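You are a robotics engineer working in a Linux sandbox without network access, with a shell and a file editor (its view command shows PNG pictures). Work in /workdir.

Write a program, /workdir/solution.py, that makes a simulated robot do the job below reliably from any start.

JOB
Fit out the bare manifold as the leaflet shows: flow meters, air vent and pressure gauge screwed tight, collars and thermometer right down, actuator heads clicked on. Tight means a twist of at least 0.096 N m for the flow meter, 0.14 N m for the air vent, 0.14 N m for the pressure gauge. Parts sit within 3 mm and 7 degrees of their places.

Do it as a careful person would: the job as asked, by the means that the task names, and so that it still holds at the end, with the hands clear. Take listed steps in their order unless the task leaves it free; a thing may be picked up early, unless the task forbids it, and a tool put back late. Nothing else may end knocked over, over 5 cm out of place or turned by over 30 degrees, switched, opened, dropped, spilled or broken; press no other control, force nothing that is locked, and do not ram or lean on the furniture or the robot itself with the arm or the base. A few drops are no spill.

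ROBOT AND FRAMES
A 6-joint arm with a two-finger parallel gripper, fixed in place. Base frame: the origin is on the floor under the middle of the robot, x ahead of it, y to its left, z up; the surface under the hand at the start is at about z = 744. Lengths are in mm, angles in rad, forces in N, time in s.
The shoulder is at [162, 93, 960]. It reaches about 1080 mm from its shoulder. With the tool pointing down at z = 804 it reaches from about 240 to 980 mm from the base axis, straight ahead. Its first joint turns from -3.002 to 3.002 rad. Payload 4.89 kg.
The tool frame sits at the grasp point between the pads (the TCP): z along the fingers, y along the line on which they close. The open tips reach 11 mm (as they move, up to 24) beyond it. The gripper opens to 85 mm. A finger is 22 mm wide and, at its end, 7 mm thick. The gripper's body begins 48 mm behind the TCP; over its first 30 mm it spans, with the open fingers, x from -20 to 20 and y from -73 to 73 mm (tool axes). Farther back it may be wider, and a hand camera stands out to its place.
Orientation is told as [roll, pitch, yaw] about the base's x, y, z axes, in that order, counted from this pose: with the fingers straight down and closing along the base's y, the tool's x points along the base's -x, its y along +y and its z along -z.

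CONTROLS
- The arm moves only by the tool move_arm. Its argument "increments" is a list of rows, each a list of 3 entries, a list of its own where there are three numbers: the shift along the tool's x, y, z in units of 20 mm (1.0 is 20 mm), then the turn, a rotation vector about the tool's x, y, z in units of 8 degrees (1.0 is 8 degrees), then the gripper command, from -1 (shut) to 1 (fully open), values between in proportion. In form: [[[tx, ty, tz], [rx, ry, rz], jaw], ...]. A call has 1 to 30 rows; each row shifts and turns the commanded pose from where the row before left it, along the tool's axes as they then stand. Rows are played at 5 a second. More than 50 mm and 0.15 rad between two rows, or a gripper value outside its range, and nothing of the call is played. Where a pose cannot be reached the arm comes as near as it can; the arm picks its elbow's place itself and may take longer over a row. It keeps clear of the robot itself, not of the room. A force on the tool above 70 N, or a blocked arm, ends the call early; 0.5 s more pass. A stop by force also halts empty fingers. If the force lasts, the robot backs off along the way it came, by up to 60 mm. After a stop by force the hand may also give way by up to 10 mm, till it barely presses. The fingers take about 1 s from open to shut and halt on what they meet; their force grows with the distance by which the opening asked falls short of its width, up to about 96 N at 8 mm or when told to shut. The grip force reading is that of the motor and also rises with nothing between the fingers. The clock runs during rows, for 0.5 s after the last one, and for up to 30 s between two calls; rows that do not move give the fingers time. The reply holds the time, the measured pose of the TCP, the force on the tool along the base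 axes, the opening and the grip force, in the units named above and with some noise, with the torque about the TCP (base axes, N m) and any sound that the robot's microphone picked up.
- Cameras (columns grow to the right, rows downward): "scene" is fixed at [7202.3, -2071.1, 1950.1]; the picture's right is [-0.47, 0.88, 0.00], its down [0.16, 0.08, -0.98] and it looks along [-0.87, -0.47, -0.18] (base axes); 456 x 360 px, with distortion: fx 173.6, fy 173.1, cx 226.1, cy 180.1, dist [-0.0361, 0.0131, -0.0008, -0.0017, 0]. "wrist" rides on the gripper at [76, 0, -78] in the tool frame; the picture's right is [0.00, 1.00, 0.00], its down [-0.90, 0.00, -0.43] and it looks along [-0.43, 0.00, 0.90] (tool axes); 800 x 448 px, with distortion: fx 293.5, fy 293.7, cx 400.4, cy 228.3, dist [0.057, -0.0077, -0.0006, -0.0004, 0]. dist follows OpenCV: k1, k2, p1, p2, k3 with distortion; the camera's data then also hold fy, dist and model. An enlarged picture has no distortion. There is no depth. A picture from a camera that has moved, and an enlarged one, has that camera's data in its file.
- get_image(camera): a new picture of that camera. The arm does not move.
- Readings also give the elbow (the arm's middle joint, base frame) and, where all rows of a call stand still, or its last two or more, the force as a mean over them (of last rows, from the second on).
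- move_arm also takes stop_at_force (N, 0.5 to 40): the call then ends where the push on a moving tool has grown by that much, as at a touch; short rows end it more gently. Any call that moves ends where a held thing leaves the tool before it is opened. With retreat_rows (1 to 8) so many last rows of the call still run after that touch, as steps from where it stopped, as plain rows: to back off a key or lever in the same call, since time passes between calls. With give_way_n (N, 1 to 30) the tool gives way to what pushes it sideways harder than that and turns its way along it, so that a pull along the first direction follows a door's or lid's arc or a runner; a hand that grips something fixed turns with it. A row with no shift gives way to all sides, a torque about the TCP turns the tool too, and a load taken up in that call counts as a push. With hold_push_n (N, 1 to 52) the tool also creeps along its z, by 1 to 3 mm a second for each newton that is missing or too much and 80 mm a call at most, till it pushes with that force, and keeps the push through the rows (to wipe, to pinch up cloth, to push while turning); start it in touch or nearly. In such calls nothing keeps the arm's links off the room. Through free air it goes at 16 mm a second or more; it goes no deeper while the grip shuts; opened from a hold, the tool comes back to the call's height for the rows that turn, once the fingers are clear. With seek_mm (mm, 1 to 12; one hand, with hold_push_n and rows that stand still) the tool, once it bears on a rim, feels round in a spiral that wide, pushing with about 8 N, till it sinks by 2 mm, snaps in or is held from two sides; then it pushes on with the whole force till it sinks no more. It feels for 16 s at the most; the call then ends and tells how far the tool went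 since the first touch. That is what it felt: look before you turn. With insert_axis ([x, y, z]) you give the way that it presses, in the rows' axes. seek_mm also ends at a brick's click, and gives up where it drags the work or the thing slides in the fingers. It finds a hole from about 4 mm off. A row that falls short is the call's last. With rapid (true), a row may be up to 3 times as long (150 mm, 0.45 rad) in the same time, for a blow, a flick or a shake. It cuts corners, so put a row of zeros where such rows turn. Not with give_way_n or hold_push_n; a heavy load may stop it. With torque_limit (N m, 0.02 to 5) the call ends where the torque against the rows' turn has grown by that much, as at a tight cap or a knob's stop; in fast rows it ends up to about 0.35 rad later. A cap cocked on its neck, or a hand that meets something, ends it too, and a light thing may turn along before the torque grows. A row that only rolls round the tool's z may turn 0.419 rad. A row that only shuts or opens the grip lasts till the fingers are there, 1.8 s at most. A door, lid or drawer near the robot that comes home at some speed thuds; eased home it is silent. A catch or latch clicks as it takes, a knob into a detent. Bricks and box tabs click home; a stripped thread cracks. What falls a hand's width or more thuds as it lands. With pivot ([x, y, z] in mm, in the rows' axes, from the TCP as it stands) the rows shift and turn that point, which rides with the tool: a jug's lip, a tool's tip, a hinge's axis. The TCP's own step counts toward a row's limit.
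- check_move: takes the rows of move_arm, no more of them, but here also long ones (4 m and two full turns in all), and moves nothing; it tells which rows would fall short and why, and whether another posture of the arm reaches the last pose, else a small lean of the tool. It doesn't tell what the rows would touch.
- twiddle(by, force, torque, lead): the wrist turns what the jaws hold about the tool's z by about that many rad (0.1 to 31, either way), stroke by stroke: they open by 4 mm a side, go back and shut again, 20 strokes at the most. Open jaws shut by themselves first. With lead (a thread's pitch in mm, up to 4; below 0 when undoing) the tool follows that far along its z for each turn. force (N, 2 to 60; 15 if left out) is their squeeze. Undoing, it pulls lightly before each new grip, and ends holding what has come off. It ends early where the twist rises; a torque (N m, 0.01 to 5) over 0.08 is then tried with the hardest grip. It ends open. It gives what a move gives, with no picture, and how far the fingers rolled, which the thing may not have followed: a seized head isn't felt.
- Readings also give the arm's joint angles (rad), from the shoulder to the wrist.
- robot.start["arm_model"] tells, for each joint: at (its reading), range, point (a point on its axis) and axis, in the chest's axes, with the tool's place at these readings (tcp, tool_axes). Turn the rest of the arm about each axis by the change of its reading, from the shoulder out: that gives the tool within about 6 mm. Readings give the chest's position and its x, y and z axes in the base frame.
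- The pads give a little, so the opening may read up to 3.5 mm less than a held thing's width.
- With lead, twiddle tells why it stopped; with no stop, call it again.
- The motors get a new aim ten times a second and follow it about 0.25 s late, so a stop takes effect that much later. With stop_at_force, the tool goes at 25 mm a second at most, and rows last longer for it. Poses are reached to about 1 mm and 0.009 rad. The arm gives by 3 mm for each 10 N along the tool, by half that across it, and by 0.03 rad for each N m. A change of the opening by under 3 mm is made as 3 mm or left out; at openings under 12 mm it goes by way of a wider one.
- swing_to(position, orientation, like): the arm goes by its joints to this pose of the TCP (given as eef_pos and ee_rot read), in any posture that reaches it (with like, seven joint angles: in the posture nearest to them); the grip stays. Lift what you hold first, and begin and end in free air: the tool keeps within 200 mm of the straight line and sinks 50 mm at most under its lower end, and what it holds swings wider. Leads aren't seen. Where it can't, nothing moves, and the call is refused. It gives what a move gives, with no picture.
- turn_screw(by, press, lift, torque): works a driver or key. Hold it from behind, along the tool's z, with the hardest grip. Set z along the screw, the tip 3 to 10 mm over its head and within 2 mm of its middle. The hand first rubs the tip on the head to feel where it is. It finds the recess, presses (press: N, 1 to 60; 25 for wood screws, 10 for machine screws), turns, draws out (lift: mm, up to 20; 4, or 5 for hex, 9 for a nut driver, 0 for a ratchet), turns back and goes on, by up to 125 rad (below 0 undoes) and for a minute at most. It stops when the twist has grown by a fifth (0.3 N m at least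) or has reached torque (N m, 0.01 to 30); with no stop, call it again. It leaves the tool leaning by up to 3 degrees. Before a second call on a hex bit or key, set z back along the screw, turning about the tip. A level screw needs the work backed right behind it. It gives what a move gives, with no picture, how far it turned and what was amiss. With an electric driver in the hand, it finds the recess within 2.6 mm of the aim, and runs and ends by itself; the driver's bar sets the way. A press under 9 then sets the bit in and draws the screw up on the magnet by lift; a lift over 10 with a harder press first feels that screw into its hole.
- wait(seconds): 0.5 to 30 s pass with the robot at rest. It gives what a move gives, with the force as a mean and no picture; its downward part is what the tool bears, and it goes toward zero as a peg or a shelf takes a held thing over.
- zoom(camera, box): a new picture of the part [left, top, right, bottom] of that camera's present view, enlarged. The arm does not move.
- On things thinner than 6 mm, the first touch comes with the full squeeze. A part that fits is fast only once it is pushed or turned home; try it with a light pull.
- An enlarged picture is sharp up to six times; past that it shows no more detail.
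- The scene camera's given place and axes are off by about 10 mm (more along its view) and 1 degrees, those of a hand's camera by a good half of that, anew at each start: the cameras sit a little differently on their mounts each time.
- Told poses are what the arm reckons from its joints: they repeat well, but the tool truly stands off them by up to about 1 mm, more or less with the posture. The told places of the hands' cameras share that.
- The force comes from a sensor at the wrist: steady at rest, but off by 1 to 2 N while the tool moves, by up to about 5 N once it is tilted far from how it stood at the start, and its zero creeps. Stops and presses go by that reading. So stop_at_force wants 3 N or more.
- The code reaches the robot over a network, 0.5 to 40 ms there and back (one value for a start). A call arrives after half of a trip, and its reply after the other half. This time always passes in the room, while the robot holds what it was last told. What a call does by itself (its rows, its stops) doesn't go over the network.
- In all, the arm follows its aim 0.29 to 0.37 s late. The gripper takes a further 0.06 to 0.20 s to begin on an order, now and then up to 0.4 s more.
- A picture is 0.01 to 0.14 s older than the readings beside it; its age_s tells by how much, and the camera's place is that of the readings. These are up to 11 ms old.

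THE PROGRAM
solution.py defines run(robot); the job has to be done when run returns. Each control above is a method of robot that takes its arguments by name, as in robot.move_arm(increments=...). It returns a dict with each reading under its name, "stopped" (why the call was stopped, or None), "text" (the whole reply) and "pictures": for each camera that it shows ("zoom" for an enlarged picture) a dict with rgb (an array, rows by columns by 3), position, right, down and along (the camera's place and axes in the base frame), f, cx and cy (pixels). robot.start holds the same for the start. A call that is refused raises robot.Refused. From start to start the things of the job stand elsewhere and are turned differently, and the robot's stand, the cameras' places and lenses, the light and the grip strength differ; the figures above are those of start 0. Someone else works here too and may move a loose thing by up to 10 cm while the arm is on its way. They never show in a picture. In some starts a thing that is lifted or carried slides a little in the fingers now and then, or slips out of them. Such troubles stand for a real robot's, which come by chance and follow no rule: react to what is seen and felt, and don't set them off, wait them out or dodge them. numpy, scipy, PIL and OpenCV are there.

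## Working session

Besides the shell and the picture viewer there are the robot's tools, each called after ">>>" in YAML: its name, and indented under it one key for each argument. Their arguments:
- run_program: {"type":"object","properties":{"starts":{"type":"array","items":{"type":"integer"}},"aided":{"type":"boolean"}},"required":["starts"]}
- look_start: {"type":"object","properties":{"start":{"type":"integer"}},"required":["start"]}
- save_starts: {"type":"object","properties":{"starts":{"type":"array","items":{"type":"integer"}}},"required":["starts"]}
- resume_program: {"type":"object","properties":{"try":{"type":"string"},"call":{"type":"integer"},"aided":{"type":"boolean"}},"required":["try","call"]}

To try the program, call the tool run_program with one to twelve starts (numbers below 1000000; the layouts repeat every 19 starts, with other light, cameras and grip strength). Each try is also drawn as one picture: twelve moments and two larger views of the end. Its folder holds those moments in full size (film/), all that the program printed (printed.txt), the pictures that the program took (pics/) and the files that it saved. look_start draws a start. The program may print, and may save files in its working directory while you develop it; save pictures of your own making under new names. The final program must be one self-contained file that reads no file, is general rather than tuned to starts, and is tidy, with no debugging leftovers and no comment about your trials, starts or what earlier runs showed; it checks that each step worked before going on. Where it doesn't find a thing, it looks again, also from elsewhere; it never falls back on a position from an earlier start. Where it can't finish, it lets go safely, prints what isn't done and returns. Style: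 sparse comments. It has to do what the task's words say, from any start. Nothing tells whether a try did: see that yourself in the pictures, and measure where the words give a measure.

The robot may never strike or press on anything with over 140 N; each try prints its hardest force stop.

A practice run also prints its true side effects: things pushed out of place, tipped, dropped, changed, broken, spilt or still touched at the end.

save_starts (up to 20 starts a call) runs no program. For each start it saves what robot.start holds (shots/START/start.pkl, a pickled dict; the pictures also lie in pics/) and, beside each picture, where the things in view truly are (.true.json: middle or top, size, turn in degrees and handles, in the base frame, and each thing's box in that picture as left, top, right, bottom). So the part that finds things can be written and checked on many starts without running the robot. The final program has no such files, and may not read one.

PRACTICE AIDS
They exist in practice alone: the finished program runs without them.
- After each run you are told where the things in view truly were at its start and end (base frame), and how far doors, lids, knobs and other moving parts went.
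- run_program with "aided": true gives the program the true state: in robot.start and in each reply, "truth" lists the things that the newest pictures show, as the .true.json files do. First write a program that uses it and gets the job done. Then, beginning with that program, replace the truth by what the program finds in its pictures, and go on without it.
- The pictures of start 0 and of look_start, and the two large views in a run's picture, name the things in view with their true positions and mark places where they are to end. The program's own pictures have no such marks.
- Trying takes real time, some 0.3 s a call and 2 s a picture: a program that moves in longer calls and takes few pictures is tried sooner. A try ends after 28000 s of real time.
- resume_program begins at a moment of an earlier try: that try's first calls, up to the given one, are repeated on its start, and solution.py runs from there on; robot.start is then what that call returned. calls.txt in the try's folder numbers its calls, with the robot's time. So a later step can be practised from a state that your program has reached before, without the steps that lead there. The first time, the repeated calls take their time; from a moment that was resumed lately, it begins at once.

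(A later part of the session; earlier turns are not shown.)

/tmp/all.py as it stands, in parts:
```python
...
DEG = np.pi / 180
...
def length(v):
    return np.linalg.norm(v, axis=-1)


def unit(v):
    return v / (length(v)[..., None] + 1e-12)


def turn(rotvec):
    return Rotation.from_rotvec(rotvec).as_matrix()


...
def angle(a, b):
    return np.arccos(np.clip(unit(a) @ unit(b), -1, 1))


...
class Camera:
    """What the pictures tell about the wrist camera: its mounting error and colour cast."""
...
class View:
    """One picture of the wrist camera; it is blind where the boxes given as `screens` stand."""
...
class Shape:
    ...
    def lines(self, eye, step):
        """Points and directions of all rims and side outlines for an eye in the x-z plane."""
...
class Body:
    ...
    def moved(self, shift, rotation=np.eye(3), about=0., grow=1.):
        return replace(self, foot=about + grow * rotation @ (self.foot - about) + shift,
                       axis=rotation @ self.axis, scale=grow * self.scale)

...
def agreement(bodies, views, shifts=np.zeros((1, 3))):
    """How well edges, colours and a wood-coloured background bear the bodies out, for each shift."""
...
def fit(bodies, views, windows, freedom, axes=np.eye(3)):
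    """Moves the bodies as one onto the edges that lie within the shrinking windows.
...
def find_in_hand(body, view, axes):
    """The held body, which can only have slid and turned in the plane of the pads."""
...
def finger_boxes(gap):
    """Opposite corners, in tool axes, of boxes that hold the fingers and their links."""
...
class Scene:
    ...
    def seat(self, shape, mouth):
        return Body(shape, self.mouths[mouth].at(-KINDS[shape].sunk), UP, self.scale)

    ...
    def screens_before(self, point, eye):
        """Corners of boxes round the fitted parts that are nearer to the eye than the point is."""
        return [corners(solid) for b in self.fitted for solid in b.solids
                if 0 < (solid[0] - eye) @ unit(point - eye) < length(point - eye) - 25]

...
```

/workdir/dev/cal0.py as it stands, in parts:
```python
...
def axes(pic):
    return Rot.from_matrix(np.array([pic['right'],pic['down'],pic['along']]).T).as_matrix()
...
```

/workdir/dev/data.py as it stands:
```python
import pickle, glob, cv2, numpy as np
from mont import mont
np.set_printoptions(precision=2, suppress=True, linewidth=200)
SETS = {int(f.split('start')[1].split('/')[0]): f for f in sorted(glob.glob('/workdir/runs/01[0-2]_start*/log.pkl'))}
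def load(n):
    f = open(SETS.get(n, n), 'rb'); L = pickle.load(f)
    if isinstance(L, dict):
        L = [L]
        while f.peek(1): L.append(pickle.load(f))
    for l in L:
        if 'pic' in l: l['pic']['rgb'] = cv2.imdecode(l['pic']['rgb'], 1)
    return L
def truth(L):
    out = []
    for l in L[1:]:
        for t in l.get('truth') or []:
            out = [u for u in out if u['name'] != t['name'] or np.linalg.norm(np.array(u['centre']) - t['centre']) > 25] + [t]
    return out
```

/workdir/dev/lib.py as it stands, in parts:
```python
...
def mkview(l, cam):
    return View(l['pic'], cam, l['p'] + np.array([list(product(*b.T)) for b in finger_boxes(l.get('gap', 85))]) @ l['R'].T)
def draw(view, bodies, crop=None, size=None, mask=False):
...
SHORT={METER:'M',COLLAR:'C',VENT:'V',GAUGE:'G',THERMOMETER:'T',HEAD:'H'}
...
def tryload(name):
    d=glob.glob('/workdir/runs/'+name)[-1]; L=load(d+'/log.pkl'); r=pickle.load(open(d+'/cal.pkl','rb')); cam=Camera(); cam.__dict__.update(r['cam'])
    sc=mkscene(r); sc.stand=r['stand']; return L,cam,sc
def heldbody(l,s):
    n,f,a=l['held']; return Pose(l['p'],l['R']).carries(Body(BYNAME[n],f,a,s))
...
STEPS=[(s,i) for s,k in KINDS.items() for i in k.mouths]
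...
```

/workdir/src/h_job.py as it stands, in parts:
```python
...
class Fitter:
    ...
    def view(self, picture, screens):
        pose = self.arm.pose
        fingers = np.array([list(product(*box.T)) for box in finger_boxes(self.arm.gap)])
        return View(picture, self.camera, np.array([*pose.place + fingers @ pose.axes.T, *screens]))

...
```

>>> run_program:
  starts: [90,91,92,93,94,95,96,97,98,99,100,101]

```text
start 90: the program ran to its end; ended at 1027 s after 677 calls; force stops 0; side effects: none; picture: runs/029_start90/film.png
truly, at the start (base frame, mm): locking collar middle [728.0, -71.0, 754.0], turned -129.0 degrees; locking collar middle [734.0, -144.0, 754.0], turned -109.0 degrees; locking collar middle [828.0, -172.0, 754.0], turned -115.0 degrees; dial thermometer middle [332.0, -498.0, 766.0], turned 146.0 degrees; flow meter middle [621.0, -164.0, 805.0], turned -125.0 degrees; actuator head middle [217.0, -505.0, 768.0], turned 62.0 degrees; flow meter middle [679.0, -204.0, 805.0], turned -125.0 degrees; actuator head middle [226.0, -612.0, 768.0], turned -54.0 degrees; flow meter middle [737.0, -245.0, 805.0], turned -125.0 degrees; actuator head middle [314.0, -724.0, 768.0], turned 174.0 degrees; air vent middle [423.0, -649.0, 804.0], turned -124.0 degrees; pressure gauge middle [359.0, -606.0, 789.0], turned -124.0 degrees
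truly, at the end (base frame, mm): locking collar middle [557.0, -426.0, 885.0], turned 170.0 degrees; locking collar middle [516.0, -466.0, 885.0], turned -171.0 degrees; locking collar middle [596.0, -385.0, 885.0], turned -166.0 degrees; dial thermometer middle [641.0, -341.0, 875.0], turned -142.0 degrees; flow meter middle [515.0, -466.0, 893.0], turned -40.0 degrees; actuator head middle [442.0, -392.0, 857.0], turned -132.0 degrees; flow meter middle [597.0, -385.0, 893.0], turned -28.0 degrees; actuator head middle [523.0, -311.0, 857.0], turned 43.0 degrees; flow meter middle [556.0, -425.0, 893.0], turned -31.0 degrees; actuator head middle [483.0, -351.0, 857.0], turned 114.0 degrees; air vent middle [467.0, -513.0, 892.0], turned -12.0 degrees; pressure gauge middle [391.0, -442.0, 845.0], turned -4.0 degrees; flow meter block middle [679.0, -204.0, 762.0], turned -35.0 degrees; leaflet middle [864.0, -460.0, 880.0], turned -161.0 degrees
The manifold is fitted out.
fitted 12 cpu 82 MB 266

start 91: the program ran to its end; ended at 1070 s after 711 calls; force stops 0; side effects: none; picture: runs/029_start91/film.png
truly, at the start (base frame, mm): locking collar middle [773.0, 14.0, 739.0], turned -139.0 degrees; locking collar middle [847.0, -54.0, 739.0], turned -157.0 degrees; locking collar middle [907.0, -104.0, 739.0], turned -129.0 degrees; dial thermometer middle [485.0, -488.0, 752.0], turned -41.0 degrees; flow meter middle [688.0, -67.0, 791.0], turned -119.0 degrees; actuator head middle [330.0, -564.0, 753.0], turned -74.0 degrees; flow meter middle [749.0, -102.0, 791.0], turned -119.0 degrees; actuator head middle [464.0, -690.0, 753.0], turned 10.0 degrees; flow meter middle [811.0, -137.0, 791.0], turned -119.0 degrees; actuator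 head middle [647.0, -661.0, 753.0], turned 121.0 degrees; air vent middle [471.0, -551.0, 790.0], turned -135.0 degrees; pressure gauge middle [417.0, -496.0, 774.0], turned -135.0 degrees; gauge block middle [417.0, -496.0, 747.0], turned -45.0 degrees
truly, at the end (base frame, mm): locking collar middle [713.0, -321.0, 870.0], turned 167.0 degrees; locking collar middle [677.0, -366.0, 870.0], turned 149.0 degrees; locking collar middle [642.0, -411.0, 870.0], turned 175.0 degrees; dial thermometer middle [752.0, -272.0, 860.0], turned 157.0 degrees; flow meter middle [642.0, -411.0, 878.0], turned 80.0 degrees; actuator head middle [631.0, -257.0, 842.0], turned 83.0 degrees; flow meter middle [713.0, -321.0, 878.0], turned 91.0 degrees; actuator head middle [560.0, -347.0, 842.0], turned -122.0 degrees; flow meter middle [678.0, -366.0, 878.0], turned 78.0 degrees; actuator head middle [596.0, -302.0, 842.0], turned 138.0 degrees; air vent middle [600.0, -464.0, 877.0], turned 106.0 degrees; pressure gauge middle [516.0, -403.0, 830.0], turned 100.0 degrees; flow meter block middle [749.0, -102.0, 747.0], turned -30.0 degrees; leaflet middle [989.0, -361.0, 867.0], turned -153.0 degrees; gauge block middle [417.0, -496.0, 747.0], turned -45.0 degrees
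503 pick the part is no longer where it was
The manifold is fitted out.
fitted 12 cpu 88 MB 276

start 92: the program ran to its end; ended at 960 s after 630 calls; force stops 0; side effects: none; picture: runs/029_start92/film.png
truly, at the start (base frame, mm): locking collar middle [628.0, -17.0, 750.0], turned -107.0 degrees; locking collar middle [712.0, -137.0, 750.0], turned -167.0 degrees; locking collar middle [737.0, -196.0, 750.0], turned -139.0 degrees; dial thermometer middle [321.0, -312.0, 761.0], turned -158.0 degrees; flow meter middle [554.0, -156.0, 796.0], turned -126.0 degrees; actuator head middle [106.0, -441.0, 762.0], turned -58.0 degrees; flow meter middle [606.0, -193.0, 796.0], turned -126.0 degrees; actuator head middle [236.0, -576.0, 762.0], turned 44.0 degrees; flow meter middle [657.0, -230.0, 796.0], turned -126.0 degrees; actuator head middle [359.0, -652.0, 769.0], turned -119.0 degrees; air vent middle [321.0, -555.0, 795.0], turned -132.0 degrees; pressure gauge middle [270.0, -508.0, 781.0], turned -132.0 degrees; gauge block middle [270.0, -508.0, 757.0], turned -42.0 degrees
truly, at the end (base frame, mm): locking collar middle [527.0, -367.0, 868.0], turned -170.0 degrees; locking collar middle [451.0, -436.0, 868.0], turned 127.0 degrees; locking collar middle [489.0, -401.0, 868.0], turned 167.0 degrees; dial thermometer middle [568.0, -329.0, 858.0], turned -173.0 degrees; flow meter middle [451.0, -436.0, 875.0], turned 25.0 degrees; actuator head middle [426.0, -332.0, 842.0], turned -143.0 degrees; flow meter middle [489.0, -401.0, 875.0], turned 25.0 degrees; actuator head middle [464.0, -297.0, 842.0], turned 52.0 degrees; flow meter middle [527.0, -367.0, 875.0], turned 31.0 degrees; actuator head middle [388.0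, -367.0, 842.0], turned -146.0 degrees; air vent middle [406.0, -477.0, 874.0], turned 33.0 degrees; pressure gauge middle [340.0, -410.0, 832.0], turned 47.0 degrees; flow meter block middle [606.0, -193.0, 757.0], turned -36.0 degrees; leaflet middle [736.0, -466.0, 872.0], turned -156.0 degrees
341 pick the part has left the fingers
The manifold is fitted out.
fitted 12 cpu 85 MB 257

start 93: the program ran to its end; ended at 995 s after 665 calls; force stops 0; side effects: none; picture: runs/029_start93/film.png
truly, at the start (base frame, mm): locking collar middle [738.0, -173.0, 749.0], turned -105.0 degrees; locking collar middle [763.0, -262.0, 749.0], turned -168.0 degrees; locking collar middle [832.0, -286.0, 749.0], turned -144.0 degrees; dial thermometer middle [276.0, -554.0, 759.0], turned -98.0 degrees; flow meter middle [626.0, -235.0, 801.0], turned -133.0 degrees; actuator head middle [136.0, -645.0, 764.0], turned 175.0 degrees; flow meter middle [678.0, -283.0, 801.0], turned -133.0 degrees; actuator head middle [182.0, -760.0, 764.0], turned 111.0 degrees; flow meter middle [729.0, -332.0, 801.0], turned -133.0 degrees; actuator head middle [288.0, -916.0, 764.0], turned -84.0 degrees; air vent middle [354.0, -703.0, 800.0], turned -139.0 degrees; pressure gauge middle [304.0, -644.0, 784.0], turned -139.0 degrees; gauge block middle [304.0, -644.0, 758.0], turned -49.0 degrees
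truly, at the end (base frame, mm): locking collar middle [578.0, -492.0, 881.0], turned -162.0 degrees; locking collar middle [491.0, -566.0, 881.0], turned 103.0 degrees; locking collar middle [534.0, -528.0, 881.0], turned 160.0 degrees; dial thermometer middle [625.0, -451.0, 870.0], turned 12.0 degrees; flow meter middle [534.0, -529.0, 889.0], turned 126.0 degrees; actuator head middle [467.0, -450.0, 852.0], turned 121.0 degrees; flow meter middle [491.0, -566.0, 889.0], turned 123.0 degrees; actuator head middle [510.0, -412.0, 852.0], turned 66.0 degrees; flow meter middle [578.0, -491.0, 889.0], turned 134.0 degrees; actuator head middle [423.0, -487.0, 852.0], turned -130.0 degrees; air vent middle [439.0, -610.0, 888.0], turned 152.0 degrees; pressure gauge middle [369.0, -534.0, 841.0], turned 150.0 degrees; flow meter block middle [678.0, -283.0, 758.0], turned -43.0 degrees; leaflet middle [820.0, -604.0, 879.0], turned -159.0 degrees; gauge block middle [304.0, -644.0, 758.0], turned -49.0 degrees
The manifold is fitted out.
fitted 12 cpu 82 MB 260

start 94: the program ran to its end; ended at 961 s after 664 calls; force stops 0; side effects: none; picture: runs/029_start94/film.png
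truly, at the start (base frame, mm): locking collar middle [786.0, -200.0, 753.0], turned -110.0 degrees; locking collar middle [779.0, -292.0, 753.0], turned -133.0 degrees; dial thermometer middle [266.0, -552.0, 770.0], turned -128.0 degrees; flow meter middle [660.0, -202.0, 800.0], turned -149.0 degrees; actuator head middle [274.0, -739.0, 766.0], turned -116.0 degrees; flow meter middle [693.0, -257.0, 800.0], turned -149.0 degrees; actuator head middle [525.0, -709.0, 766.0], turned 93.0 degrees; air vent middle [376.0, -638.0, 799.0], turned -128.0 degrees; pressure gauge middle [321.0, -595.0, 784.0], turned -128.0 degrees; gauge block middle [321.0, -595.0, 760.0], turned -38.0 degrees
truly, at the end (base frame, mm): locking collar middle [510.0, -496.0, 872.0], turned 162.0 degrees; locking collar middle [586.0, -425.0, 872.0], turned -163.0 degrees; locking collar middle [548.0, -461.0, 872.0], turned 179.0 degrees; dial thermometer middle [628.0, -387.0, 862.0], turned -65.0 degrees; flow meter middle [586.0, -426.0, 879.0], turned 38.0 degrees; actuator head middle [523.0, -356.0, 846.0], turned 103.0 degrees; flow meter middle [548.0, -461.0, 879.0], turned 30.0 degrees; actuator head middle [484.0, -391.0, 846.0], turned 124.0 degrees; flow meter middle [510.0, -496.0, 879.0], turned 37.0 degrees; actuator head middle [446.0, -426.0, 846.0], turned -148.0 degrees; air vent middle [465.0, -537.0, 878.0], turned 93.0 degrees; pressure gauge middle [398.0, -471.0, 835.0], turned 91.0 degrees; flow meter block middle [660.0, -202.0, 760.0], turned -59.0 degrees
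The manifold is fitted out.
fitted 12 cpu 81 MB 258

start 95: the program ran to its end; ended at 931 s after 593 calls; force stops 0; side effects: none; picture: runs/029_start95/film.png
truly, at the start (base frame, mm): locking collar middle [759.0, -70.0, 751.0], turned -146.0 degrees; locking collar middle [648.0, -105.0, 751.0], turned -118.0 degrees; locking collar middle [778.0, -188.0, 751.0], turned -122.0 degrees; dial thermometer middle [255.0, -469.0, 761.0], turned -117.0 degrees; flow meter middle [569.0, -132.0, 798.0], turned -126.0 degrees; actuator head middle [174.0, -582.0, 771.0], turned -125.0 degrees; flow meter middle [622.0, -170.0, 798.0], turned -126.0 degrees; actuator head middle [270.0, -631.0, 764.0], turned 125.0 degrees; flow meter middle [675.0, -209.0, 798.0], turned -126.0 degrees; actuator head middle [349.0, -690.0, 764.0], turned 132.0 degrees; air vent middle [429.0, -580.0, 798.0], turned -121.0 degrees; pressure gauge middle [368.0, -543.0, 783.0], turned -121.0 degrees; flow meter block middle [622.0, -170.0, 758.0], turned -36.0 degrees
truly, at the end (base frame, mm): locking collar middle [573.0, -364.0, 872.0], turned 158.0 degrees; locking collar middle [503.0, -443.0, 872.0], turned 150.0 degrees; locking collar middle [538.0, -403.0, 872.0], turned -176.0 degrees; dial thermometer middle [611.0, -320.0, 863.0], turned -151.0 degrees; flow meter middle [503.0, -444.0, 880.0], turned 160.0 degrees; actuator head middle [465.0, -340.0, 846.0], turned -88.0 degrees; flow meter middle [538.0, -404.0, 880.0], turned 168.0 degrees; actuator head middle [430.0, -380.0, 846.0], turned -161.0 degrees; flow meter middle [573.0, -364.0, 880.0], turned 158.0 degrees; actuator head middle [500.0, -300.0, 846.0], turned 73.0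 degrees; air vent middle [462.0, -491.0, 879.0], turned -161.0 degrees; pressure gauge middle [387.0, -430.0, 835.0], turned -163.0 degrees; flow meter block middle [622.0, -170.0, 758.0], turned -36.0 degrees; leaflet middle [842.0, -442.0, 881.0], turned -154.0 degrees; gauge block middle [368.0, -543.0, 758.0], turned -31.0 degrees
The manifold is fitted out.
fitted 12 cpu 81 MB 261

start 96: the program ran to its end; ended at 986 s after 653 calls; force stops 0; side effects: none; picture: runs/029_start96/film.png
truly, at the start (base frame, mm): locking collar middle [614.0, 51.0, 754.0], turned 64.0 degrees; locking collar middle [713.0, -27.0, 754.0], turned -119.0 degrees; locking collar middle [789.0, -119.0, 754.0], turned -140.0 degrees; dial thermometer middle [271.0, -355.0, 766.0], turned -37.0 degrees; flow meter middle [612.0, -58.0, 803.0], turned -133.0 degrees; actuator head middle [246.0, -507.0, 768.0], turned 51.0 degrees; flow meter middle [660.0, -103.0, 803.0], turned -133.0 degrees; actuator head middle [246.0, -640.0, 767.0], turned 20.0 degrees; flow meter middle [709.0, -148.0, 803.0], turned -133.0 degrees; actuator head middle [411.0, -646.0, 768.0], turned -38.0 degrees; air vent middle [422.0, -537.0, 802.0], turned -130.0 degrees; pressure gauge middle [367.0, -491.0, 787.0], turned -130.0 degrees; flow meter block middle [660.0, -103.0, 762.0], turned -43.0 degrees
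truly, at the end (base frame, mm): locking collar middle [569.0, -329.0, 877.0], turned -13.0 degrees; locking collar middle [602.0, -287.0, 877.0], turned -172.0 degrees; locking collar middle [536.0, -371.0, 877.0], turned 162.0 degrees; dial thermometer middle [639.0, -242.0, 867.0], turned 55.0 degrees; flow meter middle [536.0, -371.0, 884.0], turned 123.0 degrees; actuator head middle [493.0, -268.0, 851.0], turned 46.0 degrees; flow meter middle [569.0, -329.0, 884.0], turned 121.0 degrees; actuator head middle [526.0, -226.0, 851.0], turned -125.0 degrees; flow meter middle [603.0, -287.0, 884.0], turned 109.0 degrees; actuator head middle [460.0, -310.0, 851.0], turned -125.0 degrees; air vent middle [497.0, -420.0, 883.0], turned 166.0 degrees; pressure gauge middle [418.0, -363.0, 840.0], turned 163.0 degrees; flow meter block middle [660.0, -104.0, 762.0], turned -43.0 degrees; leaflet middle [879.0, -330.0, 875.0], turned -152.0 degrees
494 pick the part is no longer where it was
The manifold is fitted out.
fitted 12 cpu 86 MB 275

start 97: the program ran to its end; ended at 958 s after 609 calls; force stops 0; side effects: none; picture: runs/029_start97/film.png
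truly, at the start (base frame, mm): locking collar middle [759.0, -128.0, 741.0], turned -36.0 degrees; locking collar middle [715.0, -100.0, 741.0], turned -101.0 degrees; locking collar middle [896.0, -206.0, 741.0], turned 156.0 degrees; dial thermometer middle [265.0, -579.0, 753.0], turned -30.0 degrees; flow meter middle [658.0, -156.0, 789.0], turned -150.0 degrees; actuator head middle [271.0, -664.0, 761.0], turned -141.0 degrees; flow meter middle [691.0, -213.0, 789.0], turned -150.0 degrees; actuator head middle [369.0, -685.0, 754.0], turned -73.0 degrees; flow meter middle [724.0, -271.0, 789.0], turned -150.0 degrees; actuator head middle [513.0, -848.0, 754.0], turned 20.0 degrees; air vent middle [413.0, -613.0, 788.0], turned -152.0 degrees; pressure gauge middle [379.0, -549.0, 774.0], turned -152.0 degrees
truly, at the end (base frame, mm): locking collar middle [625.0, -470.0, 864.0], turned -94.0 degrees; locking collar middle [590.0, -511.0, 864.0], turned -164.0 degrees; locking collar middle [660.0, -430.0, 864.0], turned 106.0 degrees; dial thermometer middle [699.0, -386.0, 854.0], turned -24.0 degrees; flow meter middle [590.0, -511.0, 871.0], turned -147.0 degrees; actuator head middle [516.0, -446.0, 837.0], turned -159.0 degrees; flow meter middle [661.0, -430.0, 871.0], turned -138.0 degrees; actuator head middle [587.0, -365.0, 837.0], turned 90.0 degrees; flow meter middle [625.0, -470.0, 871.0], turned 174.0 degrees; actuator head middle [552.0, -406.0, 837.0], turned -127.0 degrees; air vent middle [548.0, -558.0, 870.0], turned -117.0 degrees; pressure gauge middle [472.0, -497.0, 826.0], turned -135.0 degrees; flow meter block middle [691.0, -213.0, 749.0], turned -60.0 degrees; leaflet middle [912.0, -502.0, 870.0], turned -152.0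 degrees; gauge block middle [379.0, -549.0, 749.0], turned -62.0 degrees
The manifold is fitted out.
fitted 12 cpu 79 MB 257

start 98: the program ran to its end; ended at 982 s after 615 calls; force stops 0; side effects: none; picture: runs/029_start98/film.png
truly, at the start (base frame, mm): locking collar middle [705.0, 34.0, 742.0], turned -172.0 degrees; locking collar middle [729.0, -69.0, 742.0], turned -120.0 degrees; locking collar middle [822.0, -98.0, 742.0], turned -131.0 degrees; dial thermometer middle [267.0, -317.0, 755.0], turned 38.0 degrees; flow meter middle [627.0, -82.0, 794.0], turned -137.0 degrees; actuator head middle [206.0, -410.0, 756.0], turned -97.0 degrees; flow meter middle [676.0, -134.0, 794.0], turned -137.0 degrees; actuator head middle [255.0, -495.0, 756.0], turned 119.0 degrees; flow meter middle [724.0, -185.0, 794.0], turned -137.0 degrees; actuator head middle [347.0, -626.0, 756.0], turned -9.0 degrees; air vent middle [441.0, -561.0, 793.0], turned -132.0 degrees; pressure gauge middle [384.0, -509.0, 777.0], turned -132.0 degrees; flow meter block middle [676.0, -134.0, 751.0], turned -47.0 degrees
truly, at the end (base frame, mm): locking collar middle [601.0, -305.0, 874.0], turned -171.0 degrees; locking collar middle [521.0, -387.0, 874.0], turned 179.0 degrees; locking collar middle [561.0, -346.0, 874.0], turned 174.0 degrees; dial thermometer middle [643.0, -260.0, 863.0], turned 110.0 degrees; flow meter middle [561.0, -346.0, 882.0], turned 128.0 degrees; actuator head middle [446.0, -315.0, 845.0], turned -170.0 degrees; flow meter middle [521.0, -387.0, 882.0], turned 157.0 degrees; actuator head middle [525.0, -232.0, 845.0], turned 81.0 degrees; flow meter middle [600.0, -304.0, 882.0], turned 141.0 degrees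; actuator head middle [485.0, -274.0, 845.0], turned 45.0 degrees; air vent middle [474.0, -436.0, 881.0], turned -167.0 degrees; pressure gauge middle [396.0, -367.0, 834.0], turned -172.0 degrees; flow meter block middle [676.0, -134.0, 751.0], turned -47.0 degrees; leaflet middle [864.0, -384.0, 872.0], turned -158.0 degrees
The manifold is fitted out.
fitted 12 cpu 81 MB 259

start 99: the program ran to its end; ended at 1229 s after 835 calls; force stops 0; side effects: none; picture: runs/029_start99/film.png
truly, at the start (base frame, mm): locking collar middle [759.0, 50.0, 749.0], turned -117.0 degrees; locking collar middle [780.0, -38.0, 749.0], turned -150.0 degrees; locking collar middle [841.0, -59.0, 749.0], turned -114.0 degrees; dial thermometer middle [377.0, -398.0, 754.0], turned -174.0 degrees; flow meter middle [668.0, -50.0, 801.0], turned -124.0 degrees; actuator head middle [212.0, -467.0, 763.0], turned -10.0 degrees; flow meter middle [726.0, -90.0, 801.0], turned -124.0 degrees; actuator head middle [321.0, -575.0, 763.0], turned 16.0 degrees; flow meter middle [785.0, -129.0, 801.0], turned -124.0 degrees; actuator head middle [397.0, -636.0, 763.0], turned 30.0 degrees; air vent middle [490.0, -554.0, 800.0], turned -126.0 degrees; pressure gauge middle [428.0, -509.0, 784.0], turned -126.0 degrees; flow meter block middle [726.0, -90.0, 758.0], turned -34.0 degrees
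truly, at the end (base frame, mm): locking collar middle [643.0, -264.0, 881.0], turned -113.0 degrees; locking collar middle [567.0, -351.0, 881.0], turned 121.0 degrees; locking collar middle [606.0, -307.0, 881.0], turned -91.0 degrees; dial thermometer middle [684.0, -217.0, 870.0], turned 108.0 degrees; flow meter middle [643.0, -265.0, 889.0], turned 128.0 degrees; actuator head middle [527.0, -239.0, 852.0], turned -60.0 degrees; flow meter middle [606.0, -308.0, 889.0], turned 116.0 degrees; actuator head middle [565.0, -196.0, 852.0], turned 26.0 degrees; flow meter middle [568.0, -351.0, 889.0], turned 103.0 degrees; actuator head middle [489.0, -283.0, 853.0], turned -140.0 degrees; air vent middle [523.0, -402.0, 888.0], turned -33.0 degrees; pressure gauge middle [442.0, -337.0, 841.0], turned 143.0 degrees; flow meter block middle [726.0, -90.0, 758.0], turned -34.0 degrees; leaflet middle [903.0, -343.0, 872.0], turned -156.0 degrees
380 screw_in the part has left the fingers
450 pick stopped in row 6: the held thing left the to
490 pick stopped in row 5: the held thing left the to
690 pick stopped in row 6: the held thing left the to
The manifold is fitted out.
fitted 12 cpu 113 MB 305

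start 100: the program ran to its end; ended at 1027 s after 683 calls; force stops 1, the hardest at 70 N; side effects: none; picture: runs/029_start100/film.png
truly, at the start (base frame, mm): locking collar middle [797.0, -70.0, 748.0], turned -119.0 degrees; locking collar middle [847.0, -271.0, 748.0], turned -151.0 degrees; locking collar middle [882.0, -184.0, 748.0], turned -180.0 degrees; dial thermometer middle [455.0, -373.0, 760.0], turned 10.0 degrees; flow meter middle [645.0, -160.0, 797.0], turned -108.0 degrees; actuator head middle [280.0, -539.0, 762.0], turned -75.0 degrees; flow meter middle [709.0, -181.0, 797.0], turned -108.0 degrees; actuator head middle [381.0, -708.0, 762.0], turned 129.0 degrees; flow meter middle [773.0, -202.0, 797.0], turned -108.0 degrees; actuator head middle [488.0, -701.0, 762.0], turned -157.0 degrees; air vent middle [566.0, -675.0, 796.0], turned -137.0 degrees; pressure gauge middle [516.0, -622.0, 781.0], turned -137.0 degrees
truly, at the end (base frame, mm): locking collar middle [695.0, -408.0, 873.0], turned -99.0 degrees; locking collar middle [619.0, -486.0, 873.0], turned 158.0 degrees; locking collar middle [657.0, -447.0, 873.0], turned 128.0 degrees; dial thermometer middle [736.0, -367.0, 863.0], turned 52.0 degrees; flow meter middle [695.0, -409.0, 880.0], turned -146.0 degrees; actuator head middle [586.0, -379.0, 846.0], turned 132.0 degrees; flow meter middle [619.0, -486.0, 880.0], turned -164.0 degrees; actuator head middle [548.0, -417.0, 846.0], turned 146.0 degrees; flow meter middle [657.0, -448.0, 880.0], turned -159.0 degrees; actuator head middle [624.0, -339.0, 846.0], turned 85.0 degrees; air vent middle [574.0, -532.0, 879.0], turned -152.0 degrees; pressure gauge middle [501.0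, -466.0, 835.0], turned -148.0 degrees; flow meter block middle [709.0, -181.0, 756.0], turned -18.0 degrees; leaflet middle [961.0, -490.0, 878.0], turned -159.0 degrees
550 bring stopped in row 11: the held thing left the t
The manifold is fitted out.
fitted 12 cpu 85 MB 278

start 101: the program ran to its end; ended at 923 s after 580 calls; force stops 0; side effects: none; picture: runs/029_start101/film.png
truly, at the start (base frame, mm): locking collar middle [695.0, 99.0, 755.0], turned -92.0 degrees; locking collar middle [770.0, 8.0, 755.0], turned -98.0 degrees; locking collar middle [830.0, -10.0, 755.0], turned 121.0 degrees; dial thermometer middle [203.0, -389.0, 768.0], turned -110.0 degrees; flow meter middle [627.0, -6.0, 807.0], turned -132.0 degrees; actuator head middle [228.0, -478.0, 769.0], turned -173.0 degrees; flow meter middle [680.0, -53.0, 807.0], turned -132.0 degrees; actuator head middle [301.0, -523.0, 777.0], turned -138.0 degrees; flow meter middle [733.0, -100.0, 807.0], turned -132.0 degrees; actuator head middle [383.0, -551.0, 769.0], turned -38.0 degrees; air vent middle [430.0, -475.0, 806.0], turned -129.0 degrees; pressure gauge middle [370.0, -426.0, 790.0], turned -129.0 degrees; flow meter block middle [680.0, -53.0, 764.0], turned -42.0 degrees
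truly, at the end (base frame, mm): locking collar middle [613.0, -227.0, 887.0], turned -91.0 degrees; locking collar middle [540.0, -316.0, 887.0], turned -160.0 degrees; locking collar middle [576.0, -271.0, 887.0], turned 67.0 degrees; dial thermometer middle [652.0, -179.0, 876.0], turned -18.0 degrees; flow meter middle [576.0, -272.0, 894.0], turned 56.0 degrees; actuator head middle [459.0, -250.0, 858.0], turned -149.0 degrees; flow meter middle [540.0, -316.0, 894.0], turned 69.0 degrees; actuator head middle [531.0, -161.0, 858.0], turned -50.0 degrees; flow meter middle [612.0, -227.0, 894.0], turned 54.0 degrees; actuator head middle [495.0, -206.0, 858.0], turned 52.0 degrees; air vent middle [497.0, -368.0, 893.0], turned 109.0 degrees; pressure gauge middle [414.0, -306.0, 846.0], turned 106.0 degrees; flow meter block middle [680.0, -53.0, 764.0], turned -42.0 degrees; gauge block middle [370.0, -426.0, 764.0], turned -39.0 degrees; leaflet middle [881.0, -285.0, 882.0], turned -154.0 degrees
The manifold is fitted out.
fitted 12 cpu 78 MB 257
```

```bash
cd /workdir; ./lg 029_start99 364 440 'pic |gap [0-9.]* 0$|^ *[0-9]+ +[0-9.]+ +<[a-z]' | head -70
```

```text
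 364 547.6 mv 30 [523.0, -400.6, 936.8] q6 -2.79 F [-0.1 -0.3 -3.6] Tz 0.01 gap 35.0 94
 365 554.4 mv 1 [522.9, -400.8, 936.9] q6 -2.79 F [0. -0.5 -3.7] Tz 0.01 gap 35.0 94
 367 556.2 < find_in_hand <vent [520.2 -391.2 913.7] lean 6 az -73 s0.26>
 369 556.2 mv 23 [518.9, -394.9, 935.8] q6 -0.02 F [-0.1 0. -3.3] Tz 0.0 gap 35.0 94
 371 562.7 < find_in_hand <vent [523.2 -400.5 911.9] lean 1 az -76 s0.23>
 371 562.7 > enter 
 372 562.7 mv 16 stop_a=5 [519.1, -394.9, 913.0] q6 -0.02 F [-0.7 -0.1 1.2] Tz 0.0 gap 35.0 94 SIR 16: FORCE
 380 578.5 mv 1 [523.1, -400.3, 914.5] q6 -2.79 F [-1. 0.1 0.4] Tz 0.03 gap 0.0 72
 380 579.9 !! screw_in the part has left the fingers
 380 579.9 !! finish the part has left the fingers
 380 579.9 > recover 
 392 595.6 < seen_over None
 392 595.6 > search [air vent [523.1 -400.3 914.5]]
 421 631.4 < inspect [<vent [453.3 -475. 758.9] lean 87 az 134 s0.40> [V58 V59]]
 421 631.4 > pick 
 427 642.1 mv 1 [454.0, -474.7, 764.4] q6 -1.94 F [-1.3 0.1 3.2] Tz 0.01 gap 74.5 88
 428 643.7 mv 6 [454.5, -474.4, 803.4] q6 -1.94 F [-0.7 -0.3 -0.5] Tz 0.0 gap 74.5 89
 428 645.5 < pick False
 428 645.5 > lay_down 
 430 645.5 mv 30 [755.1, 16.0, 820.5] q6 -0.29 F [-0.8 -0.4 0. ] Tz -0.01 gap 74.1 90
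 431 652.4 mv 1 [755.2, 15.9, 820.6] q6 -0.29 F [-1. -0.4 0.1] Tz -0.01 gap 74.1 89
 432 653.2 mv 30 stop_a=4 [755.0, 16.5, 767.7] q6 -0.29 F [-0.2 -0.4 1. ] Tz 0.0 gap 74.1 89 SIR 29: FORCE
```

```bash
cd /workdir; ./lg 029_start99 355 373 | grep -E "pic |inspect| 94"; cd dev; cat > t23.py <<'E'
from lib import *
import sys
L,cam,sc=tryload(sys.argv[1]); out=[]
for k in map(int,sys.argv[2:]):
    v=mkview(L[k],cam); b=heldbody(L[k],sc.scale); f=find_in_hand(b,v,L[k]['R'])
    print(k,agreement([b],[v]).ravel().round(2),agreement([f],[v]).ravel().round(2),((f.middle-b.middle)@L[k]['R']).round(1))
    out.append(np.hstack([draw(v,x,(b.middle,55),440,mask=m) for x,m in (([],0),([b],1),([f],0))]))
cv2.imwrite('/tmp/a.png',np.vstack(out)[...,::-1])
E
python t23.py 029_start99 $(../lg 029_start99 366 372 | grep "pic " | awk '{print $NF}')
```

```text
 355 535.8 pic 47
 355 535.8 < inspect [<vent [490.6 -552.7 799.3] lean 0 az 159 s0.53> [V46 V47]]
 359 540.7 pic 48
 361 544.4 mv 1 [491.3, -552.6, 823.4] q6 0.01 F [-0.8 -0.1 -1.7] Tz 0.0 gap 35.3 94
 362 546.0 mv 5 [491.1, -552.6, 863.1] q6 0.01 F [-0.6 0.1 -3.8] Tz -0.02 gap 35.3 94
 364 547.6 mv 30 [523.0, -400.6, 936.8] q6 -2.79 F [-0.1 -0.3 -3.6] Tz 0.01 gap 35.0 94
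 365 554.4 mv 1 [522.9, -400.8, 936.9] q6 -2.79 F [0. -0.5 -3.7] Tz 0.01 gap 35.0 94
 367 556.2 pic 49
 369 556.2 mv 23 [518.9, -394.9, 935.8] q6 -0.02 F [-0.1 0. -3.3] Tz 0.0 gap 35.0 94
 371 562.7 pic 50
 372 562.7 mv 16 stop_a=5 [519.1, -394.9, 913.0] q6 -0.02 F [-0.7 -0.1 1.2] Tz 0.0 gap 35.0 94 SIR 16: FORCE
49 [0.   0.75 0.66] [0.31 0.85 0.75] [-10.   -0.1  -1.5]
50 [0.3  0.7  0.77] [0.32 0.7  0.77] [ 0.5 -0.  -0.2]
```

View /tmp/a.png

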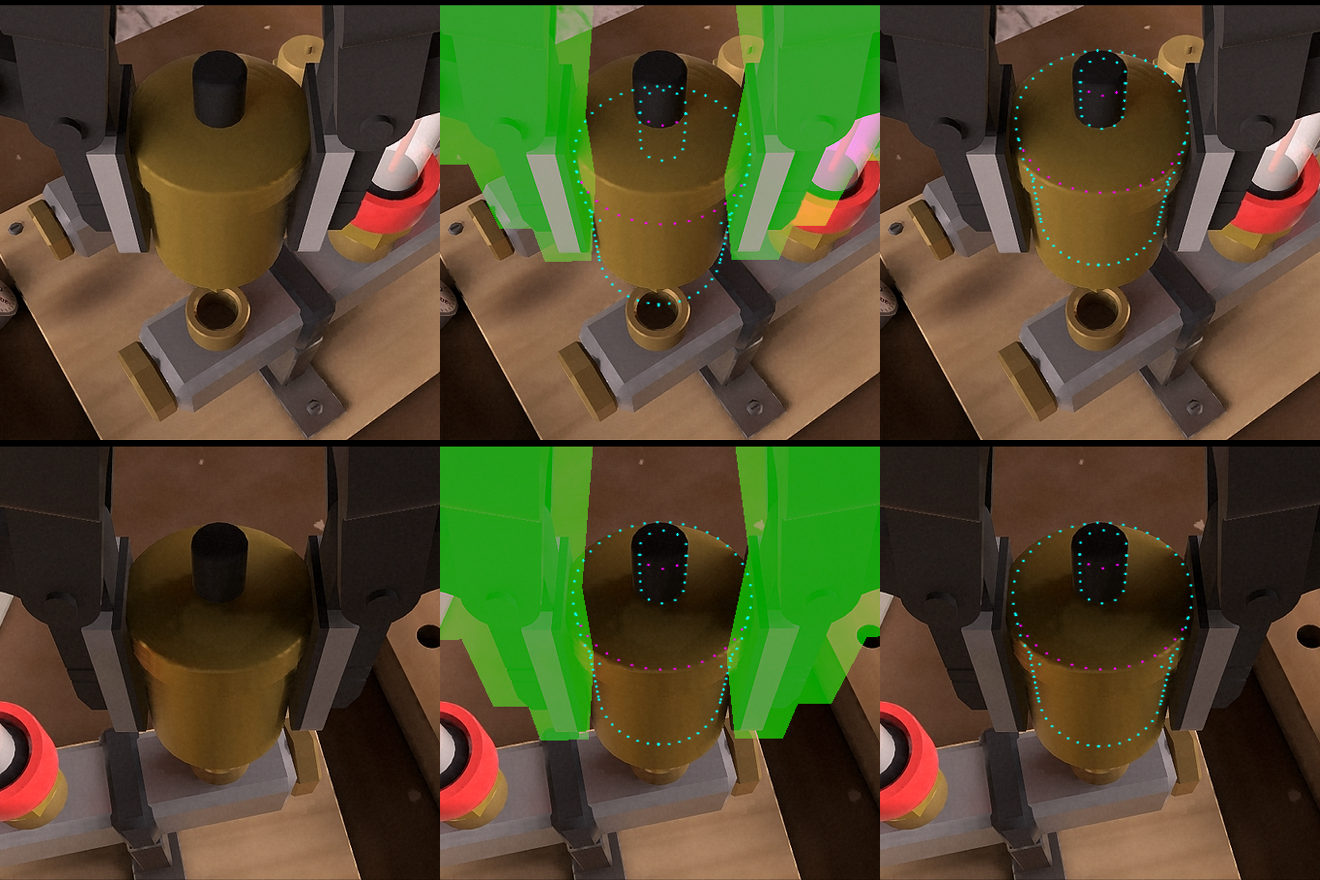

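```bash
cd /workdir/dev; cat mkhand.py; cat > mkhand2.py <<'E'
from lib import *
out=[]
for d in sorted(glob.glob('/workdir/runs/02[589]_*')):
    name=d.split('/')[-1]
    L,cam,sc=tryload(name); lines=open(d+'/log.txt').read().split('\n'); nfit=-1
    for i,l in enumerate(lines):
        if '> fit_part' in l: nfit+=1
        if '< find_in_hand' in l:
            k=int(lines[i-1].split()[-1]); e=dict(L[k]); e['pic']=dict(e['pic']); e['pic']['rgb']=cv2.imencode('.png',e['pic']['rgb'])[1]
            sc.fitted=[sc.seat(*s) for s in STEPS[:nfit]]
            e['screens']=sc.screens_before(heldbody(e,sc.scale).middle,np.array(e['pic']['position']))
            out.append((name,k,e,cam.__dict__,sc.scale))
pickle.dump(out,open('hand2.pkl','wb')); print(len(out))
E
python mkhand2.py; ls -la hand2.pkl
cat >> lib.py <<'E'
def handset2():
    return pickle.load(open('/workdir/dev/hand2.pkl','rb'))
def handcase(c):
    name,i,l,cd,s=c; cam=Camera(); cam.__dict__.update(cd); pic=dict(l['pic']); pic['rgb']=cv2.imdecode(pic['rgb'],1)
    fingers=l['p']+np.array([list(product(*b.T)) for b in finger_boxes(l['gap'])])@l['R'].T
    return name[:3]+'_'+name[9:]+':%d'%i,View(pic,cam,np.array([*fingers,*l['screens']])),heldbody(l,s),l['R']
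E
cat > t24.py <<'E'
# in-hand search from perturbed priors
from lib import *
import sys,time
from multiprocessing import Pool
from collections import defaultdict
if len(sys.argv)>1: exec(open(sys.argv[1]).read())
S=handset2()
def one(k):
    cv2.setNumThreads(1)
    name,v,b,R=handcase(S[k]); rng=np.random.default_rng(k); t=time.process_time()
    f=find_in_hand(b,v,R); t=time.process_time()-t; errs=[]
    for _ in range(2):
        p=f.moved(R@[rng.uniform(-4,4),0,rng.uniform(-6,6)],turn(rng.uniform(-25,25)*DEG*R[:,1]),S[k][2]['p']+8*R[:,2])
        g=find_in_hand(p,v,R); d=g.foot-f.foot; errs.append((length(d-f.axis*(d@f.axis)),angle(g.axis,f.axis)/DEG,g.score/f.score))
    d=f.foot-b.foot
    return name,SHORT[b.shape],f.score,length(d-f.axis*(d@f.axis)),d@f.axis,angle(f.axis,b.axis)/DEG,errs,t
with Pool(2) as p: Rr=p.map(one,range(len(S)))
for s in 'MCVGTH':
    r=[x for x in Rr if x[1]==s]; e=np.array([y for x in r for y in x[6]])
    print(s,len(r),'score',np.percentile([x[2] for x in r],[0,5,50]).round(2),'foot err 50/90/97',np.percentile(e[:,0],[50,90,97]).round(1),'>3mm %.2f'%(e[:,0]>3).mean(),'>6deg %.2f'%(e[:,1]>6).mean(),'cpu %.2f'%np.mean([x[7] for x in r]))
    print('   slid:',*['%s(s%.2f %.1f %.1f %.0f)'%(x[0],*x[2:6]) for x in r if x[3]>1.8 or x[5]>3])
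E
time python t24.py
```

```text
from lib import *
import sys
out=[]
for d in sorted(glob.glob('/workdir/runs/01[34]_*')):
    name=d.split('/')[-1]; L,cam,sc=tryload(name); last=-9
    for i,l in enumerate(L):
        if l['held']:
            if i>last+1:
                q=dict(l); q['pic']=dict(l['pic'],rgb=cv2.imencode('.png',l['pic']['rgb'])[1]); out.append((name,i,q,cam.__dict__,sc.scale))
            last=i
pickle.dump(out,open('hand.pkl','wb')); print(len(out))
442
-rw-r--r-- 1 agent agent 228547860 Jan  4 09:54 hand2.pkl
M 109 score [0.37 0.43 0.56] foot err 50/90/97 [0.2 2.  8.9] >3mm 0.07 >6deg 0.08 cpu 0.09
   slid:
C 106 score [0.42 0.57 0.71] foot err 50/90/97 [1.1 3.9 7.6] >3mm 0.13 >6deg 0.05 cpu 0.13
   slid:
V 39 score [0.23 0.4  0.59] foot err 50/90/97 [ 0.3  3.4 12.9] >3mm 0.12 >6deg 0.06 cpu 0.10
   slid: 029_99:49(s0.26 13.8 0.3 6)
G 37 score [0.57 0.62 0.77] foot err 50/90/97 [0.6 2.9 8.3] >3mm 0.09 >6deg 0.01 cpu 0.14
   slid:
T 44 score [0.24 0.42 0.7 ] foot err 50/90/97 [ 1.8  9.6 11.4] >3mm 0.31 >6deg 0.19 cpu 0.12
   slid: 025_57:73(s0.71 2.1 -1.0 2) 025_74:60(s0.74 2.2 -0.5 3) 028_57:65(s0.71 2.3 -1.3 2) 029_99:90(s0.24 0.9 -0.9 3)
H 107 score [0.32 0.46 0.66] foot err 50/90/97 [0.3 3.5 6.2] >3mm 0.15 >6deg 0.06 cpu 0.14
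   slid: 025_70:85(s0.58 2.4 -7.0 2) 029_99:107(s0.74 4.1 -2.4 3)
real	1m17.912s
user	2m30.742s
sys	0m2.443s
```

```bash
cd /workdir/dev; cat > v1.py <<'E'
def find_in_hand(body, view, axes):
    """The held body, which can only have slid and turned in the plane of the pads."""
    across = unit(np.cross(axes[:, 1], body.middle - view.place))
    shifts, guesses = np.arange(-15, 15.1, .6)[:, None] * across, []
    for swing, depth in product(np.arange(-42, 43, 3.5) * DEG, (-6, 0, 6)):
        guess = body.moved(depth * np.cross(across, axes[:, 1]), turn(swing * axes[:, 1]), body.waist)
        score = np.prod(agreement([guess], [view], shifts)[:2], 0)
        guesses.append(guess.moved(shifts[score.argmax()]))

    def scored(b):
        return replace(b, score=np.prod(agreement([b], [view])[:2]))
    fits = [fit([guess], [view], (2.5, 1.5, 1, .7), (3, .7, 3, 0, .15, 0, 0), axes)[0]
            for guess in [body] + sorted(map(scored, guesses), key=lambda b: -b.score)[:8]]
    return max(map(scored, [body] + fits), key=lambda b: b.score * (1 - .04 * min(length(b.foot - body.foot) + length(b.top - body.top), 8)))
E
time python t24.py v1.py
```

```text
M 109 score [0.38 0.44 0.57] foot err 50/90/97 [0.1 0.3 0.5] >3mm 0.00 >6deg 0.00 cpu 0.12
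   slid:
C 106 score [0.42 0.57 0.71] foot err 50/90/97 [0.7 1.7 2.6] >3mm 0.01 >6deg 0.00 cpu 0.14
   slid:
V 39 score [0.37 0.51 0.59] foot err 50/90/97 [0.1 0.4 0.6] >3mm 0.00 >6deg 0.00 cpu 0.13
   slid: 029_99:50(s0.37 13.2 5.1 7)
G 37 score [0.6  0.62 0.77] foot err 50/90/97 [0.4 0.9 1.1] >3mm 0.00 >6deg 0.00 cpu 0.15
   slid:
T 44 score [0.24 0.45 0.71] foot err 50/90/97 [1.  3.6 9.1] >3mm 0.11 >6deg 0.07 cpu 0.14
   slid: 025_57:73(s0.76 3.0 -1.3 3) 028_57:65(s0.71 2.3 -1.3 2) 029_99:90(s0.24 0.9 -0.9 3)
H 107 score [0.39 0.49 0.66] foot err 50/90/97 [0.2 1.5 4.1] >3mm 0.06 >6deg 0.00 cpu 0.15
   slid: 028_79:65(s0.44 3.6 1.0 1) 029_99:107(s0.74 4.1 -2.4 3)
real	1m29.620s
user	2m52.759s
sys	0m2.463s
```

```bash
cd /workdir/dev; cat > t25.py <<'E'
from lib import *
import sys
exec(open(sys.argv[1]).read()); out=[]
S={handcase(c)[0] if 0 else c[0][:3]+'_'+c[0][9:]+':%d'%c[1]:c for c in handset2()}
for k in sys.argv[2:]:
    n,v,b,R=handcase(S[k]); f=find_in_hand(b,v,R)
    print(k,agreement([b],[v]).ravel().round(2),agreement([f],[v]).ravel().round(2),'foot',((f.foot-b.foot)@R).round(1),'top',((f.top-b.top)@R).round(1))
    out.append(np.vstack([draw(v,[x],(b.middle,45),340) for x in (b,f)]))
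cv2.imwrite('/tmp/a.png',np.hstack(out)[...,::-1])
E
python t25.py v1.py 029_99:49 029_99:90 029_99:107 028_79:65 025_70:85
```

```text
029_99:49 [0.   0.75 0.66] [0.62 0.87 0.73] foot [-0.3  0.4 -8.5] top [-0.3  0.4 -8.5]
029_99:90 [0.   0.74 0.45] [0.33 0.72 0.44] foot [ 1.2  0.4 -0.4] top [0.1 0.4 1.7]
029_99:107 [0.25 0.81 0.61] [0.82 0.9  0.5 ] foot [-4.4  0.4 -1.4] top [-2.2  0.4  1. ]
028_79:65 [0.28 0.54 0.49] [0.78 0.56 0.46] foot [-0.8  0.5 -3.6] top [-0.2  0.5 -2.5]
025_70:85 [0.52 0.71 0.47] [0.82 0.72 0.47] foot [-1.2  0.3 -0.9] top [-0.7  0.3 -0.3]
```

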